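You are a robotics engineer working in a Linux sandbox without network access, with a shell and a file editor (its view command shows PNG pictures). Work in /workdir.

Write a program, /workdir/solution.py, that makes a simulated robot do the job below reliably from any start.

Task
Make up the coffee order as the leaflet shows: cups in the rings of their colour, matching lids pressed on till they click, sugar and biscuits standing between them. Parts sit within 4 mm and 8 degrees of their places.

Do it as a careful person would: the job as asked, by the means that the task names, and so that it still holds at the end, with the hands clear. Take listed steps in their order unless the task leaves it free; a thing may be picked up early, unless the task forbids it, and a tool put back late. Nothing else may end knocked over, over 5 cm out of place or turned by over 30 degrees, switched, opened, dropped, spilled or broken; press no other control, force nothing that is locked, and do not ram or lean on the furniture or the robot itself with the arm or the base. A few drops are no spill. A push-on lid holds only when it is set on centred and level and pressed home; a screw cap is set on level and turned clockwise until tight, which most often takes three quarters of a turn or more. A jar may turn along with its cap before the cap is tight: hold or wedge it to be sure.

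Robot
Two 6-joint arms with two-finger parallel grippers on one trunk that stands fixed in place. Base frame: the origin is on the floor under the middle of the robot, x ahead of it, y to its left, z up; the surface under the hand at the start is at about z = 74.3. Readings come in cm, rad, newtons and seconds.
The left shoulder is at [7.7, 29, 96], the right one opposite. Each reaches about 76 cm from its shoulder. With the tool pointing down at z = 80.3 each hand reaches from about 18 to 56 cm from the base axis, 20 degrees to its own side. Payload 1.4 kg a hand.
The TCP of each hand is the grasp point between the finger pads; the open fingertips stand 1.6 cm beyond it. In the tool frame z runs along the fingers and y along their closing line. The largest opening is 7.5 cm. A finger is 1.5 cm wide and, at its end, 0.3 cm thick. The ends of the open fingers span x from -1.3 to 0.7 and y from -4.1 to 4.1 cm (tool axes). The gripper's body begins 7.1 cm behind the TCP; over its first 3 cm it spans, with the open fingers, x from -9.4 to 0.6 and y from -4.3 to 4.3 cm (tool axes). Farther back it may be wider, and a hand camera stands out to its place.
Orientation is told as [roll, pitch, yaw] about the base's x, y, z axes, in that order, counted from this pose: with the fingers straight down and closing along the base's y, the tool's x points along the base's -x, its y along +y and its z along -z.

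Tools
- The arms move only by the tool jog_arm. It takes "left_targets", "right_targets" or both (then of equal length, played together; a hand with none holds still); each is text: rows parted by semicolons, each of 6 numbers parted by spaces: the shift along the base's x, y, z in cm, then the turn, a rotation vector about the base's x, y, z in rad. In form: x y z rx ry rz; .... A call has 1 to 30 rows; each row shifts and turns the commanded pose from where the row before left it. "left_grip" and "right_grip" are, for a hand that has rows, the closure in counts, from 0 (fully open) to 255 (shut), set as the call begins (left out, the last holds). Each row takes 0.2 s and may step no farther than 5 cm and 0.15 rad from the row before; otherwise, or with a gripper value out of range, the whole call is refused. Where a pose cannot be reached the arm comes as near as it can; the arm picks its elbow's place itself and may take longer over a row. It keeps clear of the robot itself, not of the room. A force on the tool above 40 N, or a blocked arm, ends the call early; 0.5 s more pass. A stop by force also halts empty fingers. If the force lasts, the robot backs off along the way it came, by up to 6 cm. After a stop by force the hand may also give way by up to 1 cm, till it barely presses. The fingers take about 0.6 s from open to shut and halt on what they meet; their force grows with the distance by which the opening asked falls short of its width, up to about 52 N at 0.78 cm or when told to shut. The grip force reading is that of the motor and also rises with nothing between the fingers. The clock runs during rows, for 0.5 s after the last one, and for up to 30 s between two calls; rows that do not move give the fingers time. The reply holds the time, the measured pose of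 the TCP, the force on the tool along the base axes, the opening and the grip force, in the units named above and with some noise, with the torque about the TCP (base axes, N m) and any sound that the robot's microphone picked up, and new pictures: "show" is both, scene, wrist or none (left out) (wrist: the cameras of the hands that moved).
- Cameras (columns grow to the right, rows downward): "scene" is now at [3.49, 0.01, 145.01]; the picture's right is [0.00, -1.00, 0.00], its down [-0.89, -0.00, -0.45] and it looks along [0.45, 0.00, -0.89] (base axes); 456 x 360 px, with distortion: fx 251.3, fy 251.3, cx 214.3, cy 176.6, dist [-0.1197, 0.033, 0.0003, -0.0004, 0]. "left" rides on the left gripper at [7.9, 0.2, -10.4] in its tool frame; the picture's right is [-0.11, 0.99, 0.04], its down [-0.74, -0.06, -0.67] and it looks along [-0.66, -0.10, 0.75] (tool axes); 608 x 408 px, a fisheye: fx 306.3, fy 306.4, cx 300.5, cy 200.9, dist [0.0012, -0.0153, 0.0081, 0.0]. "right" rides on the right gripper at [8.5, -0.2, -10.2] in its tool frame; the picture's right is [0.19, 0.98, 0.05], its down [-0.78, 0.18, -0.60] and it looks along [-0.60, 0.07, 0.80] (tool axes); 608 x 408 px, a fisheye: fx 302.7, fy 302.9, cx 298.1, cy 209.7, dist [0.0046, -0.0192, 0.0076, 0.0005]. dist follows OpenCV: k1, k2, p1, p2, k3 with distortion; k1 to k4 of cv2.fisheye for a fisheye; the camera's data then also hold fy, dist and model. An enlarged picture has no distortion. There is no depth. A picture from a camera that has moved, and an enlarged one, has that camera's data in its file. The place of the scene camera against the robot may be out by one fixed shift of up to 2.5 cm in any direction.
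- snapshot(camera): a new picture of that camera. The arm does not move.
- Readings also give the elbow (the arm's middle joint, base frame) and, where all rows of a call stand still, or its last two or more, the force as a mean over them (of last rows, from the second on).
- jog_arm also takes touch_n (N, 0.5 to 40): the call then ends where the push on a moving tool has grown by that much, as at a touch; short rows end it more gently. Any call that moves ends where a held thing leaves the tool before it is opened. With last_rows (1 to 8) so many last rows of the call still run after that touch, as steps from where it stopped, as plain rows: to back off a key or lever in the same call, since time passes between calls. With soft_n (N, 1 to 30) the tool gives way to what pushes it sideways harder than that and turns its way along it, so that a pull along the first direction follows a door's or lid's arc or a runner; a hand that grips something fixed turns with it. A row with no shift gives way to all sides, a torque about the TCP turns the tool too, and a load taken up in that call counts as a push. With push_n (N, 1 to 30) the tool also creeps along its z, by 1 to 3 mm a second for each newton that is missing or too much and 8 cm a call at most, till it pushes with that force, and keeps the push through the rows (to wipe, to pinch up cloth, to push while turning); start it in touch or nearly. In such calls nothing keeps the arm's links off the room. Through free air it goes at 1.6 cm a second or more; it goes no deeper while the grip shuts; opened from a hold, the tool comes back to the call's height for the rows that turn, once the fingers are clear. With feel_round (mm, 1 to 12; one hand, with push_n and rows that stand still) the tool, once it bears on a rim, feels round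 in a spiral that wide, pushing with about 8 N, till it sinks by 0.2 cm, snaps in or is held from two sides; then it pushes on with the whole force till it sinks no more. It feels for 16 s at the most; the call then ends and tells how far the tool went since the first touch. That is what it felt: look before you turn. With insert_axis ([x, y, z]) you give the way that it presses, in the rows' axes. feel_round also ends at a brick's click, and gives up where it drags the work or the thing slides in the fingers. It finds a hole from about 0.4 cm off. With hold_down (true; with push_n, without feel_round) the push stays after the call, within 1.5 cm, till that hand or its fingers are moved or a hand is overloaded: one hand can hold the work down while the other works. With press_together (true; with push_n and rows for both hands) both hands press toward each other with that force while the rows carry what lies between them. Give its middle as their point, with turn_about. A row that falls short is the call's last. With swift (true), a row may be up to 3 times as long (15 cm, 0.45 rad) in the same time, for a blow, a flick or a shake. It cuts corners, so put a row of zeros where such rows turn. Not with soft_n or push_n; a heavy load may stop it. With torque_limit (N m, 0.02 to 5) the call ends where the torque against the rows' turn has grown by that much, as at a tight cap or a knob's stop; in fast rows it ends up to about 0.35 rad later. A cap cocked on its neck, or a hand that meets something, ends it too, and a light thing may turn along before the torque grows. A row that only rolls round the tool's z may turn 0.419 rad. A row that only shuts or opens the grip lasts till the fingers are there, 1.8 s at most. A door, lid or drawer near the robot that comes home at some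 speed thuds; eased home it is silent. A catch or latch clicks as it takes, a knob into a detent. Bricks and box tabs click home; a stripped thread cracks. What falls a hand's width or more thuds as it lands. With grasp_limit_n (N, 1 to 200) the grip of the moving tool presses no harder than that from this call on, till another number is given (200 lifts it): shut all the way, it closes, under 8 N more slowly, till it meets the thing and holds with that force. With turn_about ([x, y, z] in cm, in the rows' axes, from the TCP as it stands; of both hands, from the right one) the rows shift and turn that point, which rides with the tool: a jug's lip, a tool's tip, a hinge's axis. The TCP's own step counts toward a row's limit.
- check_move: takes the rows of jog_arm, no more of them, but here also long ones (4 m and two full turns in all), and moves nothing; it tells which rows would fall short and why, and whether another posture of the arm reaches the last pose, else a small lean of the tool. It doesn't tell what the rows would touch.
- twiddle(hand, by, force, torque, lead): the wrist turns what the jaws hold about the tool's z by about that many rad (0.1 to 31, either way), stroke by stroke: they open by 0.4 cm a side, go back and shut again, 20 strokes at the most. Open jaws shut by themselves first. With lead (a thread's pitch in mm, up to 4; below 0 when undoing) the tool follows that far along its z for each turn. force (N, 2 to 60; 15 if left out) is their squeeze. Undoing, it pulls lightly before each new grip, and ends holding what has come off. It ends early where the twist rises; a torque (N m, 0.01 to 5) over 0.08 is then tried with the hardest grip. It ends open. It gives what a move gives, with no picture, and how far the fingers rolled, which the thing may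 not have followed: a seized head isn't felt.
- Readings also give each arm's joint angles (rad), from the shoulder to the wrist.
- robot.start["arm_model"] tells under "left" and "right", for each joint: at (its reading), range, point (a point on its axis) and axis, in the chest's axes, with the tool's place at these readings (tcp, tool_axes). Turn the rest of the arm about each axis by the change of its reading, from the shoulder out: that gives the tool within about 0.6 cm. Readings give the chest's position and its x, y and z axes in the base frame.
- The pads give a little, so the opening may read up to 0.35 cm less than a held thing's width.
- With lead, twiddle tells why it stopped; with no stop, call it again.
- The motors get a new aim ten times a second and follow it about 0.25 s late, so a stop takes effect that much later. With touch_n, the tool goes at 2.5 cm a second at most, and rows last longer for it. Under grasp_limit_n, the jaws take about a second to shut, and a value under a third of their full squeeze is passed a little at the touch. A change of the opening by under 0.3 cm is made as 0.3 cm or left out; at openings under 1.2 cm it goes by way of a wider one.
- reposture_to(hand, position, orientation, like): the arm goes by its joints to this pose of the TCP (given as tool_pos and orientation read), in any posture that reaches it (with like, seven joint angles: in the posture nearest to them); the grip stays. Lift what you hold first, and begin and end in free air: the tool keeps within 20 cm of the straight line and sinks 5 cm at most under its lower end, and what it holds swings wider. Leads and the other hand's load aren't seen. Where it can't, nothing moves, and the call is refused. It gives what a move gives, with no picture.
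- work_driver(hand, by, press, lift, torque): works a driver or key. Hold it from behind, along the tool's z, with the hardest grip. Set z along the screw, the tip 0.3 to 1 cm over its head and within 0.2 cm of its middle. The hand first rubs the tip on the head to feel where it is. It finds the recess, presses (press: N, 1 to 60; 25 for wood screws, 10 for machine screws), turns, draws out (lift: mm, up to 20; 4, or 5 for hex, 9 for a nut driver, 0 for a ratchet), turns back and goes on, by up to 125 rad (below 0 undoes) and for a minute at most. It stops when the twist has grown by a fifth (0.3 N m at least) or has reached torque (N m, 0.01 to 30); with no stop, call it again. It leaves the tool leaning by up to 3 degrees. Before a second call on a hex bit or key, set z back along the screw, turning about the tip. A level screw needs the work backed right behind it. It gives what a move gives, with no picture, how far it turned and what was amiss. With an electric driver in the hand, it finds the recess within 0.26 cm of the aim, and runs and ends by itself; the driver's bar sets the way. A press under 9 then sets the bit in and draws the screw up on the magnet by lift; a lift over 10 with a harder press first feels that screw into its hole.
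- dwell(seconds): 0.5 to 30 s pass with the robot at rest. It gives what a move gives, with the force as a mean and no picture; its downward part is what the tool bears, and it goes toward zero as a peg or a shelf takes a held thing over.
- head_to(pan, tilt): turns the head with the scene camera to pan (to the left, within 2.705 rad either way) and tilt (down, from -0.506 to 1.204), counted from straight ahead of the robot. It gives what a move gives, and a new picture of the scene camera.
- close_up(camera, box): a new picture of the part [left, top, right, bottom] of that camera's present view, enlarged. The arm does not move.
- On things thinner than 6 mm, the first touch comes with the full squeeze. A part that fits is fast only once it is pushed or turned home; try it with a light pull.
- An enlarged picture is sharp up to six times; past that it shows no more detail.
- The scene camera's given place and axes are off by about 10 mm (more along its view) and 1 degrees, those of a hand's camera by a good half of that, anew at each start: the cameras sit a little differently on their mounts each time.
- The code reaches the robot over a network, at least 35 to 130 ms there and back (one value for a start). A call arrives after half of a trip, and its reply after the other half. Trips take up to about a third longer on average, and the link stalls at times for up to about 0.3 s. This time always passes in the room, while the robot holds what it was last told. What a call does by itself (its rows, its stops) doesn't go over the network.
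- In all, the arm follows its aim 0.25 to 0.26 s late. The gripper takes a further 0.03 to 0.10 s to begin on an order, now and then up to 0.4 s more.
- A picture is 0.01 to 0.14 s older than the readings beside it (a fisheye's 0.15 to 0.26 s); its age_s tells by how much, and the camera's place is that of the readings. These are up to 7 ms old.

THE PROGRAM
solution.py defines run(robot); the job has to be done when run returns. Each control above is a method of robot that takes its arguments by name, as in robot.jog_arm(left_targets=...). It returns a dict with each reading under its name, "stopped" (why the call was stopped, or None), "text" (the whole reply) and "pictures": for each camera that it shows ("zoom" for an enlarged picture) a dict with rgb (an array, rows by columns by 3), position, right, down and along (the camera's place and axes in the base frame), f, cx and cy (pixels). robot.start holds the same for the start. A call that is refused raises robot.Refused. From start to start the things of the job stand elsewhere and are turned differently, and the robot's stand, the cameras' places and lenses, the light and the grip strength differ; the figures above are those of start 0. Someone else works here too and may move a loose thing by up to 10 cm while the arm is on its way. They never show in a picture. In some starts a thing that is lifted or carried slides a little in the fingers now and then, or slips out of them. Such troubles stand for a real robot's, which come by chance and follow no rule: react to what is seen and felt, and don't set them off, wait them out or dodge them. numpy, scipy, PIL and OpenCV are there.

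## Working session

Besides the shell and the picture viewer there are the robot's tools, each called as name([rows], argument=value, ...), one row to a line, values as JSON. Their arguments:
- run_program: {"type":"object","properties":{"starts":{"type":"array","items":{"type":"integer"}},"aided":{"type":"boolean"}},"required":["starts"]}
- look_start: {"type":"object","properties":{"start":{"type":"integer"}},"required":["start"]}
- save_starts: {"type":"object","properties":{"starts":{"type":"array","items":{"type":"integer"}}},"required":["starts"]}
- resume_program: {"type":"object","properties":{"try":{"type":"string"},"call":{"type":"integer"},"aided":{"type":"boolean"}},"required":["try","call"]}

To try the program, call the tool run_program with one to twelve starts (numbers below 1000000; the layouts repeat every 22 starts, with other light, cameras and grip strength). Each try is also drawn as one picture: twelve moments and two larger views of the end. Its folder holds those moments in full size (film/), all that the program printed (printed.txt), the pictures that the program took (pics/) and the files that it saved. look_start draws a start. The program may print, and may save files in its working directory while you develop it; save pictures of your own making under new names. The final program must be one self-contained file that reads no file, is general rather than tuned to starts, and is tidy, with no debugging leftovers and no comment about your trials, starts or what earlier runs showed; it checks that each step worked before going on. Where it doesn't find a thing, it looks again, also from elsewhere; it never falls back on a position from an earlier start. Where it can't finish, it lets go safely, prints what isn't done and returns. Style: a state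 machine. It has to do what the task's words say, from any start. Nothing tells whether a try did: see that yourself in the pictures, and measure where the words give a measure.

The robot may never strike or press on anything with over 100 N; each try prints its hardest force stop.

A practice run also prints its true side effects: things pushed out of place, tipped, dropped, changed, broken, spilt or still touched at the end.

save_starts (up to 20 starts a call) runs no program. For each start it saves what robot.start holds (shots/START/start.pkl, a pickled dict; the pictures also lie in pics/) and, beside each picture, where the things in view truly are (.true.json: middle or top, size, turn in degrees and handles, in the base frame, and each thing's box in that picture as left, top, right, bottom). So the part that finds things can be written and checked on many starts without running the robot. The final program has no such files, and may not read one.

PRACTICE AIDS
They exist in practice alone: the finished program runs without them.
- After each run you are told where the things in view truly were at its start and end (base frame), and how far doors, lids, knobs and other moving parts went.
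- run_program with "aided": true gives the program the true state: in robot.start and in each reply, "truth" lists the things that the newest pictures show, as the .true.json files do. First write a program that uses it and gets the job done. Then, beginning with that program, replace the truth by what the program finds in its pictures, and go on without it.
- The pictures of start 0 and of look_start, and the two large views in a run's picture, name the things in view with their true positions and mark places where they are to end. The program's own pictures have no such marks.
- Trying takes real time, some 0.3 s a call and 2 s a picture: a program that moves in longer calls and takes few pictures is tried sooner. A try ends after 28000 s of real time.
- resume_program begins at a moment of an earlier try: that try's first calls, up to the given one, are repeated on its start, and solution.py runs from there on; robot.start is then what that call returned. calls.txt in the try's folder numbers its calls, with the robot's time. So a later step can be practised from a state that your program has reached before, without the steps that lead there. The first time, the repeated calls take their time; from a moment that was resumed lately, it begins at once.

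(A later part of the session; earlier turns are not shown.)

```bash
cd /workdir && cat parts/2_shapes.py | head -420
```

```text
# ---------------------------------------------------------------- shapes

# A tint weighs red, green and blue so that the inside of an outline scores above its outside.
ANY = (0.0, 0.0, 0.0)
DARK = (-0.5, -0.3, -0.2)
LIGHT = (0.1, 0.3, 0.6)
YELLOW = (0.0, 0.7, -0.7)
RED = (0.7, -0.7, 0.0)
BROWN = (0.7, 0.0, -0.7)

# Sizes of the set at scale 1; the scale itself is measured.
CARRIER_HALF, CARRIER_TOP, CARRIER_FLOOR = (12.2, 9.0), 3.0, 0.4
RING_AT, RING_RADIUS, WELL_RADIUS = (7.8, 4.6), 3.5, 2.7
SLOT_AT, SLOT_HALF = 6.2, (1.625, 0.925)
HOLE_AT, HOLE_RADIUS = 2.1, 0.7
CADDY_HALF, CADDY_TOP, CADDY_FLOOR, POCKET_AT = (5.8, 2.2), 2.6, 0.6, 3.0
CUP_RADIUS, MOUTH_RADIUS, CUP_HEIGHT = 3.12, 2.89, 6.14
LID_RADIUS, LID_SHOULDER, DOME_RADIUS, LID_HEIGHT = 3.33, 0.58, 2.66, 1.59
STICK_RADIUS, STICK_LENGTH = 0.615, 7.4
BISCUIT_HALF, BISCUIT_LENGTH, BISCUIT_BANDS = (1.5, 0.8), 7.2, ((0.11, 0.42), (6.69, 7.09))

SLIM = ("stick", "biscuit")
RESTING_TILTS = {"cup": (0, 82, 180), "lid": (0, 180), "stick": (0, 90), "biscuit": (0, 90)}
PLATE_EDGE, PLATE_BOTTOM = 16.9, 81.0
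OPENING = 7.5
FINGERTIP = 1.6


def circle(radius, z, count=48, centre=(0, 0)):
    angles = np.arange(count) * 2 * np.pi / count
    return np.c_[centre[0] + radius * np.cos(angles), centre[1] + radius * np.sin(angles),
                 np.full(count, z)]


def rectangle(half, z, centre=(0, 0)):
    corners = np.array([(1, 1), (-1, 1), (-1, -1), (1, -1)]) * half + centre
    return np.c_[corners, np.full(4, z)]


def revolved(profile, count=48):
    return np.vstack([circle(radius, z, count) for radius, z in profile])


def edge_samples(start, end, spacing, face_a, face_b, inside, tint):
    """Rows of: point, direction, normals of the two faces that meet, inner point, tint."""
    count = max(1, round(norm(end - start) / spacing))
    return [(start + (end - start) * (i + 0.5) / count, unit(end - start), face_a, face_b,
             inside, tint) for i in range(count)]


class Solid:
    """A convex part of a thing. With no tint it only hides what lies behind it."""

    def __init__(self, corners, tint=None, spacing=0.4):
        self.corners = corners = np.asarray(corners, float)
        hull = ConvexHull(corners)
        self.planes = np.unique(hull.equations.round(5), axis=0)
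        faces, rows = hull.equations[:, :3], []
        for a, neighbours in enumerate(hull.neighbors if tint else []):
            for across, b in enumerate(neighbours):
                if a < b and faces[a] @ faces[b] < 0.99999:
                    start, end = corners[np.delete(hull.simplices[a], across)]
                    rows += edge_samples(start, end, spacing, faces[a], faces[b],
                                         corners.mean(axis=0), tint)
        self.edges = np.reshape(rows, (-1, 6, 3))

    def crossed(self, eye, points, margin, reach=1.0):
        """Whether the line from the eye to each point meets the solid grown by the margin."""
        room = margin - self.planes[:, :3] @ eye - self.planes[:, 3]
        rate = (points - eye) @ self.planes[:, :3].T + 1e-12
        enter = np.where(rate < 0, room / rate, 0).max(axis=1)
        leave = np.where(rate > 0, room / rate, reach).min(axis=1)
        return enter < np.minimum(leave, reach)

    def distance(self, points):
        return (points @ self.planes[:, :3].T + self.planes[:, 3]).max(axis=-1)


class Shape:
    """Solids, and marks: closed lines that run anticlockwise on a face, each with its tint."""

    def __init__(self, solids, marks=(), looseness=0.035):
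        self.solids, self.marks, self.looseness = solids, list(marks), looseness
        self.corners = np.vstack([solid.corners for solid in solids])
        self.middle = (self.corners.min(axis=0) + self.corners.max(axis=0)) / 2
        rows = []
        for line, tint in marks:
            face = unit(np.cross(line[1] - line[0], line[2] - line[1]))
            for start, end in zip(line, np.roll(line, 1, axis=0)):
                rows += edge_samples(start, end, 0.4, face, np.zeros(3), line.mean(axis=0), tint)
        self.edges = np.reshape(rows, (-1, 6, 3))

    def marked(self, marks):
        return Shape(self.solids, self.marks + marks, self.looseness)

    def outline(self, eye):
        """The edge samples that show from the eye: the silhouette and the marks."""
        def facing(edges):
            faces = np.einsum("nfk,nk->nf", edges[:, 2:4], eye - edges[:, 0]) > 0
            return edges[faces[:, 0] != faces[:, 1]]

        shown = []
        for solid in self.solids:
            edges = facing(solid.edges)
            for other in self.solids:
                if other is not solid:
                    edges = edges[~other.crossed(eye, edges[:, 0], 0.01, reach=2.0)]
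            shown.append(edges)
        return np.vstack(shown + [facing(self.edges)])


def carrier_shape():
    marks = []
    for side in (1, -1):
        for end, tint in ((1, LIGHT), (-1, DARK)):
            centre = (end * RING_AT[0], side * RING_AT[1])
            marks.append((circle(RING_RADIUS, CARRIER_TOP, 48, centre), tint))
        marks.append((rectangle(SLOT_HALF, CARRIER_TOP, (0, side * SLOT_AT)), DARK))
        marks.append((circle(HOLE_RADIUS, CARRIER_TOP, 24, (0, side * HOLE_AT)), DARK))
    block = np.vstack([rectangle(CARRIER_HALF, z) for z in (0, CARRIER_TOP)])
    return Shape([Solid(block, BROWN, 1.2)], marks)


def cup_shape():
    wall = revolved([(2.28, 0), (CUP_RADIUS - 0.1, CUP_HEIGHT - 0.22)])
    rim = revolved([(CUP_RADIUS - 0.08, CUP_HEIGHT - 0.22), (CUP_RADIUS, CUP_HEIGHT - 0.1),
                    (CUP_RADIUS, CUP_HEIGHT)])
    return Shape([Solid(wall, ANY), Solid(rim, ANY)])


def lid_shape(tint):
    skirt = revolved([(LID_RADIUS, 0), (LID_RADIUS - 0.05, LID_SHOULDER)])
    dome = revolved([(DOME_RADIUS + 0.15, LID_SHOULDER), (DOME_RADIUS - 0.12, LID_HEIGHT)])
    return Shape([Solid(skirt, tint), Solid(dome, tint)])


def stick_shape(round_up_to, looseness):
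    """A sugar stick. Fingers flatten it for good, so a held one is round only at its foot."""
    profile = [(0.4, 0), (STICK_RADIUS, 0.32), (STICK_RADIUS, round_up_to - 0.32),
               (0.4, round_up_to)]
    solids = [Solid(revolved(profile, 20), YELLOW, 0.2)]
    if round_up_to < STICK_LENGTH:
        solids.append(Solid(revolved([(0.65, round_up_to - 0.4), (0.65, STICK_LENGTH)], 20)))
    return Shape(solids, looseness=looseness)


def biscuit_shape():
    (x, y), bevel, foot = BISCUIT_HALF, 0.15, BISCUIT_BANDS[0][1]
    body = [rectangle(half, z) for half in ((x, y - bevel), (x - bevel, y))
            for z in (foot, BISCUIT_LENGTH - bevel)]
    body.append(rectangle((x - bevel, y - bevel), BISCUIT_LENGTH))
    seam = lattice((-x, x), (-y, y), (0, foot))
    bands = [np.array([(1.3, y, low), (-1.3, y, low), (-1.3, y, high), (1.3, y, high)])
             for low, high in BISCUIT_BANDS]
    return Shape([Solid(np.vstack(body), RED, 0.25), Solid(seam)],
                 [(band * (side, side, 1), LIGHT) for band in bands for side in (1, -1)])


def leaflet_shape():
    """A board that leans back, with the room under it and its brown picture of the carrier."""
    def panel(right, left, low, high):
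        return np.array([(0.7 * z, y, z) for y, z in ((right, low), (right, high), (left, high),
                                                      (left, low))])

    board, picture = panel(-21.4, 21.4, 0.2, 25), panel(-19.6, -5.5, 1.4, 9.5)
    return Shape([Solid(np.vstack([board, board * (1, 1, 0)]))],
                 [(board, LIGHT), (picture, BROWN), (picture, DARK)], looseness=0.3)


def plate_shape():
    """The plate on which the arms stand, with the room under it that no hand can enter."""
    section = [(-20, 85.3), (PLATE_EDGE, 85.3), (PLATE_EDGE, PLATE_BOTTOM), (9, 70), (-20, 70)]
    return Shape([Solid([(x, y, z) for x, z in section for y in (-43.8, 43.8)])])


# Cross-sections of a finger in tool axes: z, x from, x to, thickness.
FINGER = [(FINGERTIP, -0.57, 0.6, 0.285), (-1.0, -2.6, 0.72, 0.66), (-3.6, -5.4, 0.7, 1.7),
          (-5.6, -9.2, 0.6, 2.6)]


def finger_shape(side):
    def section(z, back, front, thickness):
        return lattice((back, front), (0, side * thickness), (z,))
    return Shape([Solid(np.vstack([section(*a), section(*b)])) for a, b in zip(FINGER, FINGER[1:])])


def fingertips_shape():
    """The ends of the two open fingers."""
    solids = []
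    for side in (1, -1):
        for i, solid in enumerate(finger_shape(side).solids):
            corners = solid.corners + (0, side * OPENING / 2, 0)
            solids.append(Solid(corners, None if i else DARK, 0.07))
    return Shape(solids)


SHAPES = {
    "carrier": carrier_shape(),
    "black cup": cup_shape(), "white cup": cup_shape(),
    "near cup": cup_shape().marked([(circle(MOUTH_RADIUS, CUP_HEIGHT - 0.03), DARK)]),
    "black lid": lid_shape(DARK), "white lid": lid_shape(ANY),
    "sugar stick": stick_shape(STICK_LENGTH, 0.2), "held stick": stick_shape(3.8, 0.05),
    "foot of a stick": stick_shape(2.0, 0.03),
    "biscuit": biscuit_shape(),
    "caddy": Shape([Solid(np.vstack([rectangle(CADDY_HALF, z) for z in (0, CADDY_TOP)]), BROWN)]),
    "leaflet": leaflet_shape(),
    "plate": plate_shape(),
    "left finger": finger_shape(1), "right finger": finger_shape(-1),
    "palm": Shape([Solid(lattice((-9.4, 0.6), (-6.5, 6.5), (-8.5, -5.6)))]),
    "fingertips": fingertips_shape(),
}
# A part that has fallen is known by more marks, which tell its top from its foot.
TELLING_MARKS = {
    "cup": [(circle(CUP_RADIUS, CUP_HEIGHT), LIGHT), (circle(2.3, 0)[::-1], LIGHT),
            *SHAPES["near cup"].marks],
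    "lid": [(circle(2.03, LID_HEIGHT, 24), ANY), (circle(2.54, LID_HEIGHT, 24), ANY),
            (circle(3.28, LID_SHOULDER, 24), ANY), (circle(2.65, 0.5)[::-1], ANY)],
    "stick": [],
    "biscuit": [(circle(0.92, BISCUIT_HALF[1], 24, (3.0, -0.42))[:, [1, 2, 0]] * (side, side, 1),
                 YELLOW) for side in (1, -1)],
}
SHAPES.update({f"fallen {name}": shape.marked(marks) for name, shape in SHAPES.items()
               for kind, marks in TELLING_MARKS.items() if kind in name})


@dataclass(eq=False)
class Thing:
    """A shape at a pose; the origin is the middle of its foot. A fit adds how well it matched."""
    name: str
    pose: np.ndarray
    scale: float = 1.0
    match: float = 0.0
    seen: int = 0
    doubt: np.ndarray = None

    @property
    def kind(self):
        return self.name.split()[-1]

    @property
    def position(self):
        return self.pose[:3, 3]

    def world(self, points):
        return put(self.pose, np.multiply(points, self.scale))

    def local(self, points):
        return (points - self.position) @ self.pose[:3, :3] / self.scale

    def corners(self):
        return self.world(SHAPES[self.name].corners)

    def middle(self):
        return self.world(SHAPES[self.name].middle)

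    def bottom(self):
        return self.corners()[:, 2].min()

    def top(self):
        return self.corners()[:, 2].max()

    def stands(self):
        return tilt_of(self.pose) < 6 * DEG

    def moved(self, motion):
        return replace(self, pose=motion @ self.pose)

    def from_near(self):
        """The thing as a hand sees it from close by, where both edges of a cup's rim show."""
        return replace(self, name="near cup" if self.kind == "cup" else self.name)

    def centred(self, middle, rotation):
        """The thing with these axes and with its middle at this point."""
        offset = self.scale * rotation @ SHAPES[self.name].middle
        return replace(self, pose=frame(rotation, middle - offset))

    def flipped(self):
        """The thing turned end for end."""
        return self.centred(self.middle(), self.pose[:3, :3] * (-1, 1, -1))

    def distance(self, points):
        local = self.local(points)
        return self.scale * np.min([s.distance(local) for s in SHAPES[self.name].solids], axis=0)

    def hides(self, eye, points):
        eye, points = self.local(eye), self.local(points)
        return np.any([s.crossed(eye, points, 0.12) for s in SHAPES[self.name].solids], axis=0)


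# ---------------------------------------------------------------- fitting outlines

PRINT_SPACING = 0.03


def doubts(across, height, tilt=0.0, yaw=0.0):
    """The covariance of a pose that is uncertain by so many cm and degrees."""
    spread = [across, across, height, tilt * DEG, tilt * DEG, yaw * DEG]
    return np.diag(np.maximum(spread, 1e-5) ** 2)


def outline(view, thing, screens=()):
    """Points of the thing's outline that no screen hides, their pixels, normals and tints."""
    eye = view.pose[:3, 3]
    edges = SHAPES[thing.name].outline(thing.local(eye))
    edges = edges[view.shows(view.project(thing.world(edges[:, 0])))]
    for screen in screens:
        edges = edges[~screen.hides(eye, thing.world(edges[:, 0]))]
    points = thing.world(edges[:, 0])
    pixels = view.project(points)
    along = unit(view.project(thing.world(edges[:, 0] + 0.01 * edges[:, 1])) - pixels)
    inward = view.project(thing.world(0.99 * edges[:, 0] + 0.01 * edges[:, 4])) - pixels
    normals = along[:, ::-1] * (1, -1)
    normals *= np.where((normals * inward).sum(axis=1) > 0, -1, 1)[:, None]
    return points, pixels, normals, edges[:, 5]


def edge_strength(steps, tints):
    """How well outward colour steps (points x places x rgb) suit the tint of each point."""
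    tinted = -np.einsum("npk,nk->np", steps, tints)
    return np.where(tints.any(axis=1)[:, None], tinted, 0.6 * norm(steps, axis=2))


def sweep(view, thing, shifts, blur, screens=()):
    """For each shift of the thing, the share of its outline that lies within blur of an edge."""
    points, _, normals, tints = outline(view, thing, screens)
    if len(points) < 10:
        return np.zeros(len(shifts))
    stride = 1 + len(points) // 80
    points, normals, tints = points[::stride], normals[::stride], tints[::stride]
    pixels = view.project(points[:, None] + shifts)
    across, down = view.gradient(blur * view.pixels_per_cm(thing.position))
    steps = (view.sample(pixels, across) * normals[:, None, :1]
             + view.sample(pixels, down) * normals[:, None, 1:])
    return (np.tanh(edge_strength(steps, tints) / 20) * view.shows(pixels)).mean(axis=0)


def nearest_edges(view, pixels, normals, tints, window):
    """Offsets along the normals to the best edges within the window, and which are real."""
    offsets = np.arange(-np.ceil(window) - 1.5, np.ceil(window) + 1.6, 0.5)
    colours = view.sample(pixels[:, None] + normals[:, None] * offsets[:, None])
    strength = edge_strength(colours[:, 4:] - colours[:, :-4], tints)
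    before, here, after = strength[:, :-2], strength[:, 1:-1], strength[:, 2:]
    peaks = np.where((here >= before) & (here > after) & (here > 3), here, 0)
    offsets = offsets[3:-3]
    best = (np.sqrt(peaks) * np.exp(-0.5 * (offsets / window) ** 2)).argmax(axis=1)
    at = np.arange(len(pixels)), best
    bend = np.minimum(before[at] - 2 * here[at] + after[at], -1e-6)
    return offsets[best] + np.clip(0.25 * (before[at] - after[at]) / bend, -0.5, 0.5), peaks[at] > 0


def pulls(view, thing, screens, window):
    """A row for each point of the outline: how a step of the thing moves it, how far off its edge
    lies, how far that was sought and whether it is real. The unit is what counts as a hit."""
    points, pixels, normals, tints = outline(view, thing, screens)
    if not len(points):
        return np.zeros((0, 9))
    per_cm = view.pixels_per_cm(thing.position)
    close = np.hypot(0.9, SHAPES[thing.name].looseness * per_cm)
    reach = np.full(len(points), max(window * per_cm, 2 * close))
    offsets, real = nearest_edges(view, pixels, normals, tints, reach[0])
    slopes = (view.project(points[:, None] + 0.01 * np.eye(3)) - pixels[:, None]) / 0.01
    pull = np.einsum("nak,nk->na", slopes, normals)
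    return np.c_[np.c_[pull, np.cross(points - thing.position, pull), offsets, reach] / close, real]


def fit(views, thing, doubt, screens=(), window=0.4):
    """The thing moved onto the edges of one or more views, as far as the doubt about it allows."""
    prior, firmness = thing.pose, inv(doubt)
    for share in (1, 0.7, 0.5, 0.35, 0.25, 0.2):
        rows = np.vstack([pulls(view, thing, screens, share * window) for view in np.ravel(views)])
        if len(rows) < 12:
            return replace(thing, match=0.0, seen=0)
        jacobian, (offsets, reach, real) = rows[:, :6], rows[:, 6:].T
        step, back = np.zeros(6), gap(prior, thing.pose)
        for spread in (reach, reach / 2, reach / 4, reach / 5):
            weights = real / (1 + ((offsets - jacobian @ step) / spread) ** 2)
            doubt = inv(jacobian.T @ (jacobian * weights[:, None]) + firmness)
            step = doubt @ (jacobian.T @ (weights * offsets) + firmness @ back)
        hits = real * (abs(offsets - jacobian @ step) < 1)
        thing = replace(thing, pose=nudged(thing.pose, step), match=hits.mean(), seen=hits.sum(),
                        doubt=doubt)
    return thing


def worth(found):
    return found.match * np.sqrt(found.seen)


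def best_match(fits):
    return max(fits, key=lambda found: found.match)


def peaks_of(scores, spots, apart):
    """The best score with its spot, and the best one that lies apart from that."""
    first = scores.argmax()
    second = np.where(norm(spots - spots[first], axis=1) < apart, -1, scores).argmax()
    return [(scores[i], spots[i]) for i in (first, second)]


def seek(views, thing, radius, doubt, screens=(), axes=np.eye(3), depths=(0,), angles=(0,)):
    """The best fit within the radius along two axes, at depths along and angles about the third."""
    spacing = max(0.12, radius / 16)
    span = np.arange(-radius, radius + spacing / 2, spacing)
    shifts = lattice(span, span, depths) @ axes.T
    starts = []
    for angle in angles:
        turned = replace(thing, pose=nudged(thing.pose, np.r_[0, 0, 0, angle * axes[:, 2]]))
        scores = sum(sweep(view, turned, shifts, 0.7 * spacing, screens)
                     for view in np.ravel(views))
        starts += [(score, shifted(turned.pose, shift))
                   for score, shift in peaks_of(scores, shifts, 3 * spacing)]
    starts.sort(key=lambda start: -start[0])
    fits = [fit(views, replace(thing, pose=pose), doubt, screens) for _, pose in starts[:3]]
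    return max(fits, key=worth)


def scan(view, thing, spots, turns, screens, count):
    """The best fits of the thing at the spots, in one of the turns, with their clearness."""
    spots = spots[view.shows(view.project(spots))]
    if not len(spots):
```

```bash
cd /workdir && cat dev/x11.py dev/t156.py dev/x10.py dev/tail.py dev/lg.py dev/ed.py
```

```text
# ---- practice only: pull each stick part-way at offsets and watch the caddy
def _pulls(j, part):
    sc = j.scene; seats = named(sc.seats, part.name)
    j.plan = plan = j.planner().move(part, [part.pose]); j.held = None; j.visits.clear(); a = plan.arm
    if j.approach() is not State.GRASP: return j.withdraw()
    a.lower(gap(a.pose(), plan.grasp)[2], stride=1.0, give=0.9)
    foot = put(plan.grasp, j.held.position); j.shut(plan.grip.width / 2); home = a.pose()
    box = foot + lattice((-2.5, 2.5), (-3, 3), (1, 6)); hd = turn((bearing(home[:3, 1]) - np.pi / 2) * UP)
    def cad():
        v = a.look(box); j.head.look(foot + lattice((-9, 9), (-12, 12), (0, 8)))
        T = [t for t in _R[0].truth if "caddy" in t["name"] or "biscuit" in t["name"]]
        return v.n, v.pose.copy(), a.pose(), a.width(), T
    for o in [(0, 0), (0, 0), (.3, 0), (0, .3), (-.3, 0), (0, -.3), (.5, .5), (-.5, -.5)]:
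        at = shifted(home, hd @ (o[0], -o[1] * a.side, 0))
        if any(o): a.edge_to(shifted(at, .2 * UP)); a.edge_to(at)
        c0 = cad(); a.edge_by(1.6 * UP, pace=0.4); c1 = cad(); a.edge_to(shifted(at, .2 * UP), pace=0.4)
        _LOG.append(("pull", _R[0].n, a.name, o, foot, c0, c1))
    a.grip(plan.grip.opening); a.edge_by(5 * UP); j.withdraw(); a.park()
def _choose(j):
    for p in [t for t in j.scene.loose if t.kind == "stick"]: _pulls(j, p)
    return State.FINISH
Job.choose = _choose
from lg import *
line=S.circle(.83,2.0,48); S.SHAPES['pocket']=S.Shape([S.Solid(np.vstack([line,line*(1,1,0)]))],[(line,S.DARK)]); ims=[]
for s in (541,554,321):
    g=Log('45:%d'%s); scale=[e for e in g.L if e[0]=='state' and e[4]][-1][4]['scale']
    for e in g.L:
        if e[0]!='pull': continue
        _,n,a,o,foot,c0,c1=e; R=[]
        for c in (c0,c1):
            v=g.view((0,c[0],c[1])); fl=S.put(S.inv(c0[2]),foot) if o==(0,0) and c is c0 and not (R or globals().get('pa')==(s,a)) else fl; pa=(s,a)
            st=S.seek(v,S.Thing('held stick',S.upright(S.put(c[2],fl)),scale),.5,S.doubts(.2,.01,2))
            h=S.seek(v,S.Thing('pocket',S.upright(foot),scale),1.8,S.doubts(.3,.01),[st]); R.append((st,h,v,S.put(c[2],fl)))
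        hd=S.turn(-(S.bearing(c0[2][:3,1])-np.pi/2)*S.UP); dh=hd@(R[1][1].position-R[0][1].position)
        T=[min([t for t in c[4] if 'caddy' in t['name']],key=lambda t:S.norm(foot-t['centre']),default=None) for c in (c0,c1)]
        if S.norm(dh)>.12 or o==(0,0) and a=='right':
            print(s,a[0],o,'foot',f1(hd@(R[1][3]-R[0][3]),2),'hole',f1(dh[:2],2),'m%.2f %.2f'%(R[0][1].match,R[1][1].match),'w%.2f'%c1[3],[t and (t['centre'][2],t.get('tilt')) for t in T])
            if S.norm(dh)>.3: ims+=[draw(r[2],[r[1]],[r[0]],crop=2.5,size=200,txt='%d%s%s'%(s,a[0],o)) for r in R]
if ims: mont(ims[:12],'/workdir/v/a.png',6)
# ---- practice only: first lean the biscuits in their caddies, then do only the biscuits
def _lean(j, part, sign):
    plan = j.planner().move(part, [part.pose])
    if plan.merit <= 0: return
    j.plan, j.held = plan, None; j.visits.clear(); a = plan.arm
    if j.approach() is State.GRASP:
        a.lower(gap(a.pose(), plan.grasp)[2], stride=1.0, give=0.9)
        a.grip(0, grasp_limit_n=8); a.edge_by(0.25 * UP)
        b = (plan.grasp @ j.held.pose); b = shifted(b, 1.2 * UP)
        a.edge_to(b @ frame(turn((sign * 14 * DEG, 0, 0))) @ inv(b) @ a.pose(), pace=0.3)
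        a.edge_by(-0.1 * UP); a.grip(plan.grip.opening); a.edge_by(5 * UP)
    j.withdraw(); j.survey()
_ch = Job.choose; _done = []
def _choose(j):
    if not _done:
        _done.append(1); rng = np.random.default_rng(int(1e4 * j.scene.table))
        for side in (1, -1):
            for p in [t for t in j.scene.loose if t.kind == "biscuit" and t.position[1] * side > 0]: _lean(j, p, rng.choice([1, -1]))
        print("leans", [(t["centre"], t.get("tilt")) for t in _R[0].truth if "biscuit" in t["name"]], end=" ")
        j.head.look(); print([t.get("tilt") for t in _R[0].truth if "biscuit" in t["name"]])
        j.visits.clear()
    return _ch(j)
Job.choose = _choose
Job.open_seats = lambda j: [s for s in j.scene.seats if s.kind == "biscuit" and s.is_ready() and j.attempts[s.name] < MOST_ATTEMPTS]


# ================= DEBUG TAIL
import pickle, time, traceback, copy, os
_LOG = []
_T0 = time.time()
_OUT = []
def _note(*a):
    _OUT.append(" ".join(str(x) for x in a))
class _Robot:
    def __init__(s, r):
        s.r = r; s.start = r.start; s.Refused = r.Refused; s.n = 0; s.truth = r.start.get("truth")
    def __getattr__(s, name):
        def f(**k):
            r = getattr(s.r, name)(**k); s.n += 1
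            s.truth = r.get("truth", s.truth)
            _LOG.append(("call", s.n, name, k, {a: b for a, b in r.items() if a != "pictures"}))
            return r
        return f
def _plain(t):
    return dict(name=t.name, pose=t.pose.copy(), scale=t.scale, match=t.match, seen=t.seen)
_depth = [0]; _VIEWS = {}
def _wrap(name):
    g = globals(); f = g[name]
    import inspect; sig = inspect.signature(f)
    def w(*a, **k):
        _depth[0] += 1
        try: r = f(*a, **k)
        finally: _depth[0] -= 1
        if not _depth[0]:
            b = sig.bind(*a, **k).arguments; vs = list(np.ravel(a[0])); v = vs[0]
            res = [(c, _plain(t)) for c, t in r] if isinstance(r, list) else _plain(r)
            _LOG.append((name, v.n, v.pose.copy(), _plain(a[1]), [_plain(t) for t in b.get("screens", ())], res, b.get("doubt"), [(u.n, u.pose.copy()) for u in vs[1:]]))
        return r
    g[name] = w
for _n in ("fit", "seek", "scan", "find_carrier"): _wrap(_n)
_vi = View.__init__
def _view_init(s, p):
    _vi(s, p); s.n = len(_VIEWS); _VIEWS[s.n] = (_R[0].n, dict(p, rgb=cv2.imencode(".jpg", np.asarray(p["rgb"], np.uint8), [cv2.IMWRITE_JPEG_QUALITY, 97, cv2.IMWRITE_JPEG_SAMPLING_FACTOR, cv2.IMWRITE_JPEG_SAMPLING_FACTOR_444])[1].tobytes()))
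View.__init__ = _view_init
_R = [None]
def _state(name):
    f = getattr(Job, name)
    def w(s):
        p = s.plan
        _LOG.append(("state", _R[0].n, name, p and dict(merit=p.merit, arm=p.arm.name, part=_plain(p.part), grasp=p.grasp, release=p.release, seat=p.seat and p.seat.at),
                     s.scene and _plain(s.scene.carrier), [(a.errors.copy(), a.mount.copy(), a.told_mount.copy(), a.fingertips_match) for a in s.arms], [_plain(t) for t in s.scene.loose] if s.scene else []))
        if _STOP(s, name): return State.DONE
        return f(s)
    setattr(Job, name, w)
for _s in State:
    if _s is not State.DONE: _state(_s.name.lower())
def _STOP(s, name): return False
def run(robot):
    _R[0] = _Robot(robot)
    try: Job(_R[0]).run()
    except Exception: traceback.print_exc(limit=-2, file=__import__("sys").stdout)
    finally:
        pickle.dump((_LOG, _VIEWS, robot.start), open("log.pkl", "wb"))
        print("calls", _R[0].n, "views", len(_VIEWS), "real %.0f cpu %.0f" % (time.time() - _T0, time.process_time()))
_ps = print_lag
def print_lag(a, b):
    r = _ps(a, b); _LOG.append(("print", b, r)); return r
_loc = locate
def locate(views, part, place, things):
    _depth[0] += 1
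    try: r = _loc(views, part, place, things)
    finally: _depth[0] -= 1
    _LOG.append(("locate", [(v.n, v.pose.copy()) for v in views], _plain(part), place, [_plain(t) for t in things], _plain(r)))
    return r

_sah = Job.see_at_hole
def _see_at_hole(s, carrier):
    r = _sah(s, carrier)
    _LOG.append(("hole", _R[0].n, s.over_rim(), r[1].copy(), r[0].match, s.plan.arm.pose(), s.foot() - s.plan.goal[:3, 3], s.visits[State.THREAD], s.watcher_offset is not None))
    return r
Job.see_at_hole = _see_at_hole
from dbg import *
import re
NM={'black piccolo cup':'black cup','white piccolo cup':'white cup','black piccolo lid':'black lid','white piccolo lid':'white lid','wrapped biscuit':'biscuit','sugar stick':'sugar stick','sugar caddy':'caddy','cup carrier':'carrier'}
def TH(d): return S.Thing(**d)
def f1(a,n=1): return '['+' '.join('%.*f'%(n,x) for x in a)+']'
class Log:
    def __init__(s,run):
        d=glob.glob('/workdir/runs/%03d_start%s'%tuple(int(x) for x in run.split(':')))[0]; s.dir=d
        s.L,s.V,s.start=pickle.load(open(d+'/log.pkl','rb'))
        s.items=[]
        for i,e in enumerate(s.L):
            if e[0]=='state' and e[2]=='approach': s.items.append(i)
        s.items.append(len(s.L))
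    def view(s,e):
        p=s.V[e[1]][1]
        if isinstance(p['rgb'],bytes): p=dict(p,rgb=cv2.imdecode(np.frombuffer(p['rgb'],np.uint8),1))
        v=S.View(p); v.pose=e[2]; return v
    def arm(s,e):
        class F: pass
        R=F(); R.start=s.start; a=S.Arm(S.Link(R),e[3]['arm']); a.errors,a.mount,a.told_mount,_=e[5][a.name=='right']; return a
    def item(s,k): return s.L[s.items[k]:s.items[k+1]] if k>=0 else s.L[:s.items[0]]
    def pic(s,e,crop=1.3,size=330):
        v=s.view(e); res=[TH(t) for c,t in e[5]] if isinstance(e[5],list) else [TH(e[5])]
        return draw(v,res,[TH(t) for t in e[4]],crop=crop if len(res)==1 and res[0].name!='carrier' else None,size=size,txt='v%d %s %.2f'%(e[1],res[0].name,res[0].match) if res else '')
    def pics(s,ids,cols=4,**k): mont([s.pic(e,**k) for e in s.L if e[0] in('fit','seek','find_carrier') and e[1] in ids],'/workdir/v/a.png',cols)
    def head(s,k):
        e=s.item(k)[0]; p=e[3]; g,r=p['grasp'],p['release']
        hd=lambda t:np.degrees(S.bearing(t[:3,1])-np.pi/2)
        return '#%d call %d %s %s merit %.1f lean %.0f at %s hd %.0f -> %s hd %.0f'%(k,e[1],p['part']['name'],p['arm'],p['merit'],np.degrees(np.arccos(-g[2,2])),f1(g[:2,3]),hd(g),f1(r[:2,3]),hd(r))
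    def show(s,k,states=None,calls=True):
        I=s.item(k); a=s.arm(I[0]); h=a.name; print(s.head(k)); on=True; nm=I[0][3]['part']['name']; z0=I[0][4]['pose'][2,3]
        for e in I:
            if e[0]=='state':
                on=states is None and e[2] not in('survey','choose') or states is not None and e[2] in states
                if on: print('--',e[2])
            elif e[0]=='call' and h+'_tool_pos' in e[4]:
                r=e[4]; a.link.readings=r; a.told=a.read_pose(); k_=e[3]
                if not(on and calls): continue
                rows=np.array([[float(x) for x in q.split()] for q in k_.get(h+'_targets','0 0 0 0 0 0').split(';')]); P=a.pose()[:3,3]
                T=[t for t in r.get('truth',[]) if NM.get(t['name'])==nm]; t=min(T,key=lambda t:S.norm(P[:2]-t['centre'][:2])) if T else None
                ex={x:y for x,y in r.items() if not re.match('left_|right_|chest|head |t$|text|truth|.* joints allow|stops so|stopped in',x) and y is not None}
                print(e[1],f1(rows.sum(0)[:3],2),{x.replace(h+'_',''):y for x,y in k_.items() if 'targets' not in x} or '','->',f1(P-[0,0,z0],2),'F',f1(r[h+'_ft_force'],0),'w%.2f g%.0f'%(r[h+'_gripper_width'],r[h+'_grip_force']),'T'+f1(t['centre'])+str(t.get('tilt','')) if t else '',ex or '')
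            elif e[0] in('fit','seek','find_carrier') and on:
                f=TH(e[5]); g=S.gap(f.pose,e[3]['pose'])
                print('     v%d %s m%.2f n%d d%s r%s at %s'%(e[1],f.name,f.match,f.seen,f1(g[:3],2),f1(np.degrees(g[3:])),f1(f.position-[0,0,z0],2)))
    def truth(s,I,j,name,p):
        T=next((e[4]['truth'] for e in I[j::-1] if e[0]=='call' and any(NM.get(t['name'])==name for t in e[4].get('truth',[]))),[])
        T=[t for t in T if NM.get(t['name'])==name]
        return min(T,key=lambda t:S.norm(p-t['centre'])) if T else None
    def summary(s,all=True):
        for k in range(len(s.items)-1):
            I=s.item(k); st=''.join({'approach':'a','grasp':'g','carry':'c','measure':'m','check':'C','put_back':'P','aim':'A','thread':'T','insert':'I','release':'R','back_off':'B','trace':'t','hand_over':'H','DROP':'!','search':'s','comb':'o'}.get(e[2],'' if e[2] in('survey','choose','finish','review') else '('+e[2]+')') for e in I if e[0]=='state')
            ev=[(e[1],e[4].get('heard') or e[4].get('stopped')[15:60]) for e in I if e[0]=='call' and (e[4].get('stopped') or e[4].get('heard') not in(None,'snap'))]
            if '!' in st: ev=[x for x in ev if x[1]!='thud']
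            loc=''
            for j,e in enumerate(I):
                if e[0]=='locate':
                    f=TH(e[5]); t=s.truth(I,j,f.name,f.middle())
                    loc+=' <m%.2f t%.0f %s T%s%s>'%(f.match,np.degrees(S.tilt_of(f.pose)),f1(f.middle(),0),t and f1(t['centre'],0),t and t.get('tilt',''))
            if all or loc or ev or st not in('agcmAIRC','agcmATIRC','agcmAAIRC','agcmAATIRC'):
                p=I[0][3]; print('#%d c%d %s %s m%.1f t%.0f l%.0f>%.0f'%(k,I[0][1],p['part']['name'],p['arm'][0],p['merit'],np.degrees(S.tilt_of(p['part']['pose'])),np.degrees(np.arccos(-p['grasp'][2,2])),np.degrees(np.arccos(-p['release'][2,2]))),st,ev or '',loc)
    def locpics(s,k,size=300):
        ims=[]
        for e in s.item(k):
            if e[0]=='locate':
                ims+=[draw(s.view((0,n,p)),[TH(e[5])],[TH(t) for t in e[4]],size=size,txt='v%d'%n) for n,p in e[1][-3:]]
        return ims
def sub(f,a,b,n=1):
    f='/workdir/parts/'+[x for x in __import__('os').listdir('/workdir/parts') if x.startswith(str(f))][0]
    s=open(f).read(); assert s.count(a)>=1,('missing',a); assert n==0 or s.count(a)==n,('count',s.count(a),a); open(f,'w').write(s.replace(a,b))
def span(f,a,b,new):
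    f='/workdir/parts/'+[x for x in __import__('os').listdir('/workdir/parts') if x.startswith(str(f))][0]
    s=open(f).read(); i=s.index(a); j=s.index(b,i+1) if b else len(s); open(f,'w').write(s[:i]+new+s[j:])
```

```bash
cd /workdir && sed -n 290,334p parts/6_job.py && sed -n 420,622p parts/2_shapes.py
```

```text
    def foot(self):
        return put(self.plan.arm.pose(), self.held.position)

    def rim(self):
        """The height of the seat's rim over the goal."""
        return HANDLING[self.held.kind].depth * self.held.scale if self.plan.seat else 0.0

    def over_rim(self):
        return self.foot()[2] - self.plan.goal[2, 3] - self.rim()

    def lift(self):
        """Take the held part straight up to the height of travel."""
        arm = self.plan.arm
        for _ in range(3):
            goal = self.planner().raised(arm.pose(), norm(self.held.position))
            if goal[2, 3] > arm.pose()[2, 3] + 0.5:
                arm.edge_to(goal)

    def balk(self):
        """The hand doesn't get to the part in this stance; another is to be tried."""
        self.plan.arm.balks.append(self.plan.grasp)
        return State.BACK_OFF

    def not_there(self):
        """The hand doesn't see the part where it was thought to be."""
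        self.scene.mistaken.append(self.plan.part)
        return State.BACK_OFF

    def withdraw(self):
        arm = self.plan.arm
        arm.edge_by(max(0, self.scene.table + 14 - arm.pose()[2, 3]) * UP)

    # the states

    def calibrate(self):
        """Learn the errors of the arms and the cameras from many looks at the carrier."""
        self.park()
        self.head.turn_to(0.0, 1.05 - 0.05 * self.visits[State.CALIBRATE])
        guess = Thing("carrier", upright((42, 0, TABLE_GUESS)))
        found = find_carrier(self.head.lens, guess, 24, np.arange(0, 360, 6) * DEG)
        view = self.head.look(found.position + CARRIER_BOX)
        found = fit(view, found, doubts(2, 2, 4, 4))
        if found.match > FAIR_MATCH:
            eye = view.pose[:3, 3]
    if not len(spots):
        return []
    tiles = (spots[:, :2] // 14) @ (1, 100)
    scores = np.zeros((len(turns), len(spots)))
    for (i, rotation), tile in itertools.product(enumerate(turns), np.unique(tiles)):
        near = spots[tiles == tile]
        sample = replace(thing, pose=frame(rotation, near.mean(axis=0)))
        scores[i, tiles == tile] = sweep(view, sample, near - sample.position, 0.35)
    found, angles = [], np.array([-10, 0, 10] if len(turns) > 1 else [0]) * DEG
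    for _ in range(count):
        i, best = np.unravel_index(scores.argmax(), scores.shape)
        scores[:, norm(spots - spots[best], axis=1) < 3] = -1
        candidate = seek(view, replace(thing, pose=frame(turns[i], spots[best])), 0.8,
                         doubts(1, 0.05, 0, 15 * (len(turns) > 1)), screens, angles=angles)
        if candidate.seen > 12:
            found.append((clearness(view, candidate, screens), candidate))
    return found


def fit_loosely(views, thing, doubt, screens):
    """A fit in views of which each may be out by a few mm."""
    thing = fit(views, thing, doubt, screens, window=0.6)
    for _ in range(2):
        each = [seek(view, thing, 0.36, doubts(0.2, 0.2), screens, view.pose[:3, :3])
                for view in views]
        agreed = [view.shifted(thing.position - seen.position) for view, seen in zip(views, each)]
        thing = fit(agreed, thing, doubt, screens, window=0.25)
    return thing


def attitudes(kind, tilts):
    """The axes of a part of this kind at these tilts, turned every way in steps of 15 degrees."""
    for tilt in np.multiply(tilts, DEG):
        count = 24 if kind == "biscuit" else max(1, round(24 * np.sin(tilt)))
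        twists = (0, np.pi / 2) if kind == "biscuit" else (0,)
        for yaw, twist in itertools.product(np.arange(count) * 2 * np.pi / count, twists):
            yield Rotation.from_euler("ZYZ", (yaw, tilt, twist)).as_matrix()


def likeliest(views, choices, count):
    """Of things that each come with the spots where their middle may be, the best placed ones."""
    starts = []
    for thing, spots in choices:
        if len(spots):
            scores = sum(sweep(view, thing, spots - thing.middle(), 0.2) for view in views)
            starts += [(score, thing.centred(spot, thing.pose[:3, :3]))
                       for score, spot in peaks_of(scores, spots, 0.8)]
    return [thing for _, thing in sorted(starts, key=lambda start: -start[0])[:count]]


def resting_fits(views, part, place, things):
    """Fits of the part within 3 cm of the place, at rest on the table or on top of a thing."""
    span = np.arange(-3, 3.1, 0.3)
    levels = [things[0].bottom()] + [thing.top() for thing in things if thing.distance(place) < 4]
    samples = [part.centred(place, axes) for axes in attitudes(part.kind, RESTING_TILTS[part.kind])]
    samples = [sample.moved(frame(position=(level - sample.bottom()) * UP))
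               for sample in samples for level in np.unique(np.round(levels, 1))]
    choices = [(sample, sample.middle() + lattice(span, span, (0,))) for sample in samples]
    return [fit_loosely(views, start, doubts(0.5, 0.01, 0, 10), things)
            for start in likeliest(views, choices, 8)]


def leaning_fits(views, part, place, things, resting):
    """Fits of the part within 3 cm of the place, leaning on one of the things in any way. The
    best of these and of the resting fits are also tried end for end."""
    table, span = things[0].bottom(), np.arange(-3, 3.1, 0.5)
    spots = (*place[:2], table) + lattice(span, span, np.arange(1, 12, 0.5))
    room = np.min([thing.distance(spots) for thing in things], axis=0)
    spots = spots[(room > -0.5) & (room < 4)]
    tilts = range(0, {"lid": 181, "stick": 91}.get(part.kind, 136), 15)
    samples = [part.centred(place, axes) for axes in attitudes(part.kind, tilts)]
    choices = [(sample, spots[spots[:, 2] - place[2] > table - sample.bottom() - 0.5])
               for sample in samples]
    fits = [fit_loosely(views, start, doubts(0.5, 0.5, 10, 10), things)
            for start in likeliest(views, choices, 14)]
    for found in sorted(fits, key=worth)[-3:] + sorted(resting, key=worth)[-1:]:
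        near = found.middle() + 0.4 * lattice(span, span, span)
        fits += [fit_loosely(views, start, doubts(0.5, 0.5, 10, 10), things)
                 for start in likeliest(views, [(found.flipped(), near)], 2)]
    return [found for found in fits if found.bottom() > table - 0.5
            and min(thing.distance(found.corners()).min() for thing in things) < 0.6]


def yellowness(views, stick):
    """How yellow most of the views are along the stick's axis; grey gives 0."""
    axis = stick.world(np.outer(np.linspace(0.1, 0.9, 9), STICK_LENGTH * UP))
    colours = [view.sample(view.project(axis)[None])[0].T for view in views]
    return np.median([np.quantile((g - b) / (g + b + 24), 0.6) for _, g, b in colours])


def locate(views, part, place, things):
    """The part as it has come to rest near the place, after a fall."""
    def belief(found):
        sunk = -min(thing.distance(found.corners()).min() for thing in things)
        return worth(found) * (1.12 if found in resting else 1) * (1 - 0.15 * np.clip(sunk, 0, 1))

    def roundness_of_foot(stick):
        foot = replace(stick, name="held stick")
        return fit_loosely(views, foot, doubts(0.1, 0.01, 0, 1), things).match

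    fallen = replace(part, name=f"fallen {part.name}")
    resting = resting_fits(views, fallen, place, things)
    best = max(resting + leaning_fits(views, fallen, place, things, resting), key=belief)
    if part.kind in SLIM and abs(best.pose[2, 2]) > 0.5:
        best = max(best, best.flipped(), key=lambda either: either.pose[2, 2])
    elif part.kind == "stick":
        best = max(best, best.flipped(), key=roundness_of_foot)
    return replace(best, name=part.name)


def clearness(view, thing, screens=()):
    """How sharply the outline stands out, from 0 to 1; each third of it has to show."""
    points, pixels, normals, tints = outline(view, thing, screens)
    inside, outside = view.sample(np.array([pixels - 1.5 * normals, pixels + 1.5 * normals]))
    strength = np.tanh(edge_strength((outside - inside)[:, None], tints)[:, 0] / 15)
    thirds = [max(part.mean(), 0) for part in np.array_split(strength[points[:, 2].argsort()], 3)]
    share = len(points) / len(SHAPES[thing.name].outline(thing.local(view.pose[:3, 3])))
    return thing.match * np.sqrt(min(thirds) * np.mean(thirds) * share)


def looks_right(view, thing, screens=()):
    """Whether a cup or lid is as dark as its name says, and its top as plain as it should be.
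    A cup's colour shows only low on its wall, and so not from straight above."""
    eye, (points, pixels, normals, _) = view.pose[:3, 3], outline(view, thing, screens)
    if thing.kind == "cup" and unit(eye - thing.position)[2] > np.cos(18 * DEG):
        return False
    top, low, black = (CUP_HEIGHT - 0.5, 0.25, 0.3) if thing.kind == "cup" else (LID_HEIGHT, 1, 0.8)
    steps = normals * view.pixels_per_cm(thing.position)
    inside, outside = view.sample(np.array([pixels - 0.3 * steps, pixels + 1.2 * steps])).mean(2)
    shade = np.median(inside[points[:, 2] <= np.quantile(points[:, 2], low)]) / np.median(outside)
    disc = thing.world(revolved([(0.6, top), (1.2, top), (1.8, top)], 12))
    for screen in screens:
        disc = disc[~screen.hides(eye, disc)]
    if len(disc) < 6 or (shade < black) != ("black" in thing.name):
        return False
    return np.ptp(np.quantile(view.sample(view.project(disc)[None]).mean(2), (0.1, 0.9))) < 50


def print_of(view, stick, screens):
    """The side of the stick that faces the camera, unrolled, as steps of brightness along it."""
    eye, heights = view.pose[:3, 3], np.arange(0.8, 3.3, PRINT_SPACING)
    angles = bearing(stick.local(eye)) + np.arange(-60, 61, 4) * DEG
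    z, angle, radius = lattice(heights, angles, (STICK_RADIUS,)).T
    points = stick.world(np.c_[radius * np.cos(angle), radius * np.sin(angle), z])
    red = view.sample(view.project(points)[None])[0, :, 0]
    red[np.any([screen.hides(eye, points) for screen in screens], axis=0)] = np.nan
    return np.nan_to_num(np.gradient(np.log(red + 20).reshape(len(heights), -1), axis=0))


def print_lag(before, after):
    """By how much the print has moved up the stick between two sets of unrolled pictures."""
    below, above = round(0.18 / PRINT_SPACING), round(0.45 / PRINT_SPACING)
    padded = [np.pad(new, ((below, above), (3, 3))) for new in after]
    scores = sum(cv2.matchTemplate(new, old, cv2.TM_CCORR).max(axis=1)
                 for old, new in zip(before, padded))
    return (scores.argmax() - below) * PRINT_SPACING


def shade_and_warmth(rgb):
    rgb = rgb.astype(np.float32) + 12
    warmth = (rgb[..., 0] - rgb[..., 2]) / (rgb[..., 0] + rgb[..., 2])
    return np.dstack([np.sqrt(rgb.mean(axis=2) / 255), 1.2 * warmth])


def carrier_pattern(yaw, scale, cell):
    """How the empty carrier looks from above, with rows along x and columns along y."""
    span = np.arange(-16, 16.01, cell) / scale
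    u, v = np.meshgrid(span, span, indexing="ij")
    x, y = u * np.cos(yaw) + v * np.sin(yaw), abs(v * np.cos(yaw) - u * np.sin(yaw))
    from_ring = np.hypot(abs(x) - RING_AT[0], y - RING_AT[1])
    rgb = np.full(x.shape + (3,), 150)
    rgb[(abs(x) < CARRIER_HALF[0]) & (y < CARRIER_HALF[1])] = (200, 165, 105)
    rgb[(from_ring < RING_RADIUS) & (x > 0)] = 245
    rgb[(from_ring < RING_RADIUS) & (x < 0)] = 60
    rgb[from_ring < WELL_RADIUS] = (70, 50, 25)
    rgb[np.hypot(x, y - HOLE_AT) < HOLE_RADIUS] = (20, 12, 5)
    rgb[(abs(x) < SLOT_HALF[0]) & (abs(y - SLOT_AT) < SLOT_HALF[1])] = (20, 12, 5)
    return shade_and_warmth(rgb)


def find_carrier(view, guess, radius, yaws, screens=()):
    """The carrier within the radius of the guess, turned from it by about one of the yaws."""
    cell = 0.4
    top, eye = guess.world(CARRIER_TOP * UP), view.pose[:3, 3]
    span = np.arange(-radius - 16, radius + 16.01, cell)
    pixels = view.project(top + lattice(span, span, (0,)).reshape(len(span), -1, 3))
    plan = shade_and_warmth(view.sample(pixels))
    plan[~view.shows(pixels)] = plan.mean(axis=(0, 1))
    starts = []
    for yaw, zoom in itertools.product(yaw_of(guess.pose) + yaws, (0.88, 0.94, 1, 1.06, 1.13)):
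        pattern = carrier_pattern(yaw, zoom * guess.scale, cell)
        scores = cv2.matchTemplate(plan, pattern, cv2.TM_CCOEFF_NORMED)
        _, score, _, (column, row) = cv2.minMaxLoc(scores)
        middle = eye + (top + (row * cell - radius, column * cell - radius, 0) - eye) / zoom
        starts.append((score, upright(middle - guess.scale * CARRIER_TOP * UP, yaw)))
    starts.sort(key=lambda start: -start[0])
    fits = []
    for _, pose in starts[:4]:
        rough = fit(view, replace(guess, pose=pose), doubts(2, 2, 4, 4), screens, window=0.9)
        fits.append(fit(view, rough, doubts(2, 2, 4, 4), screens))
    return max(fits, key=lambda found: found.seen)
```

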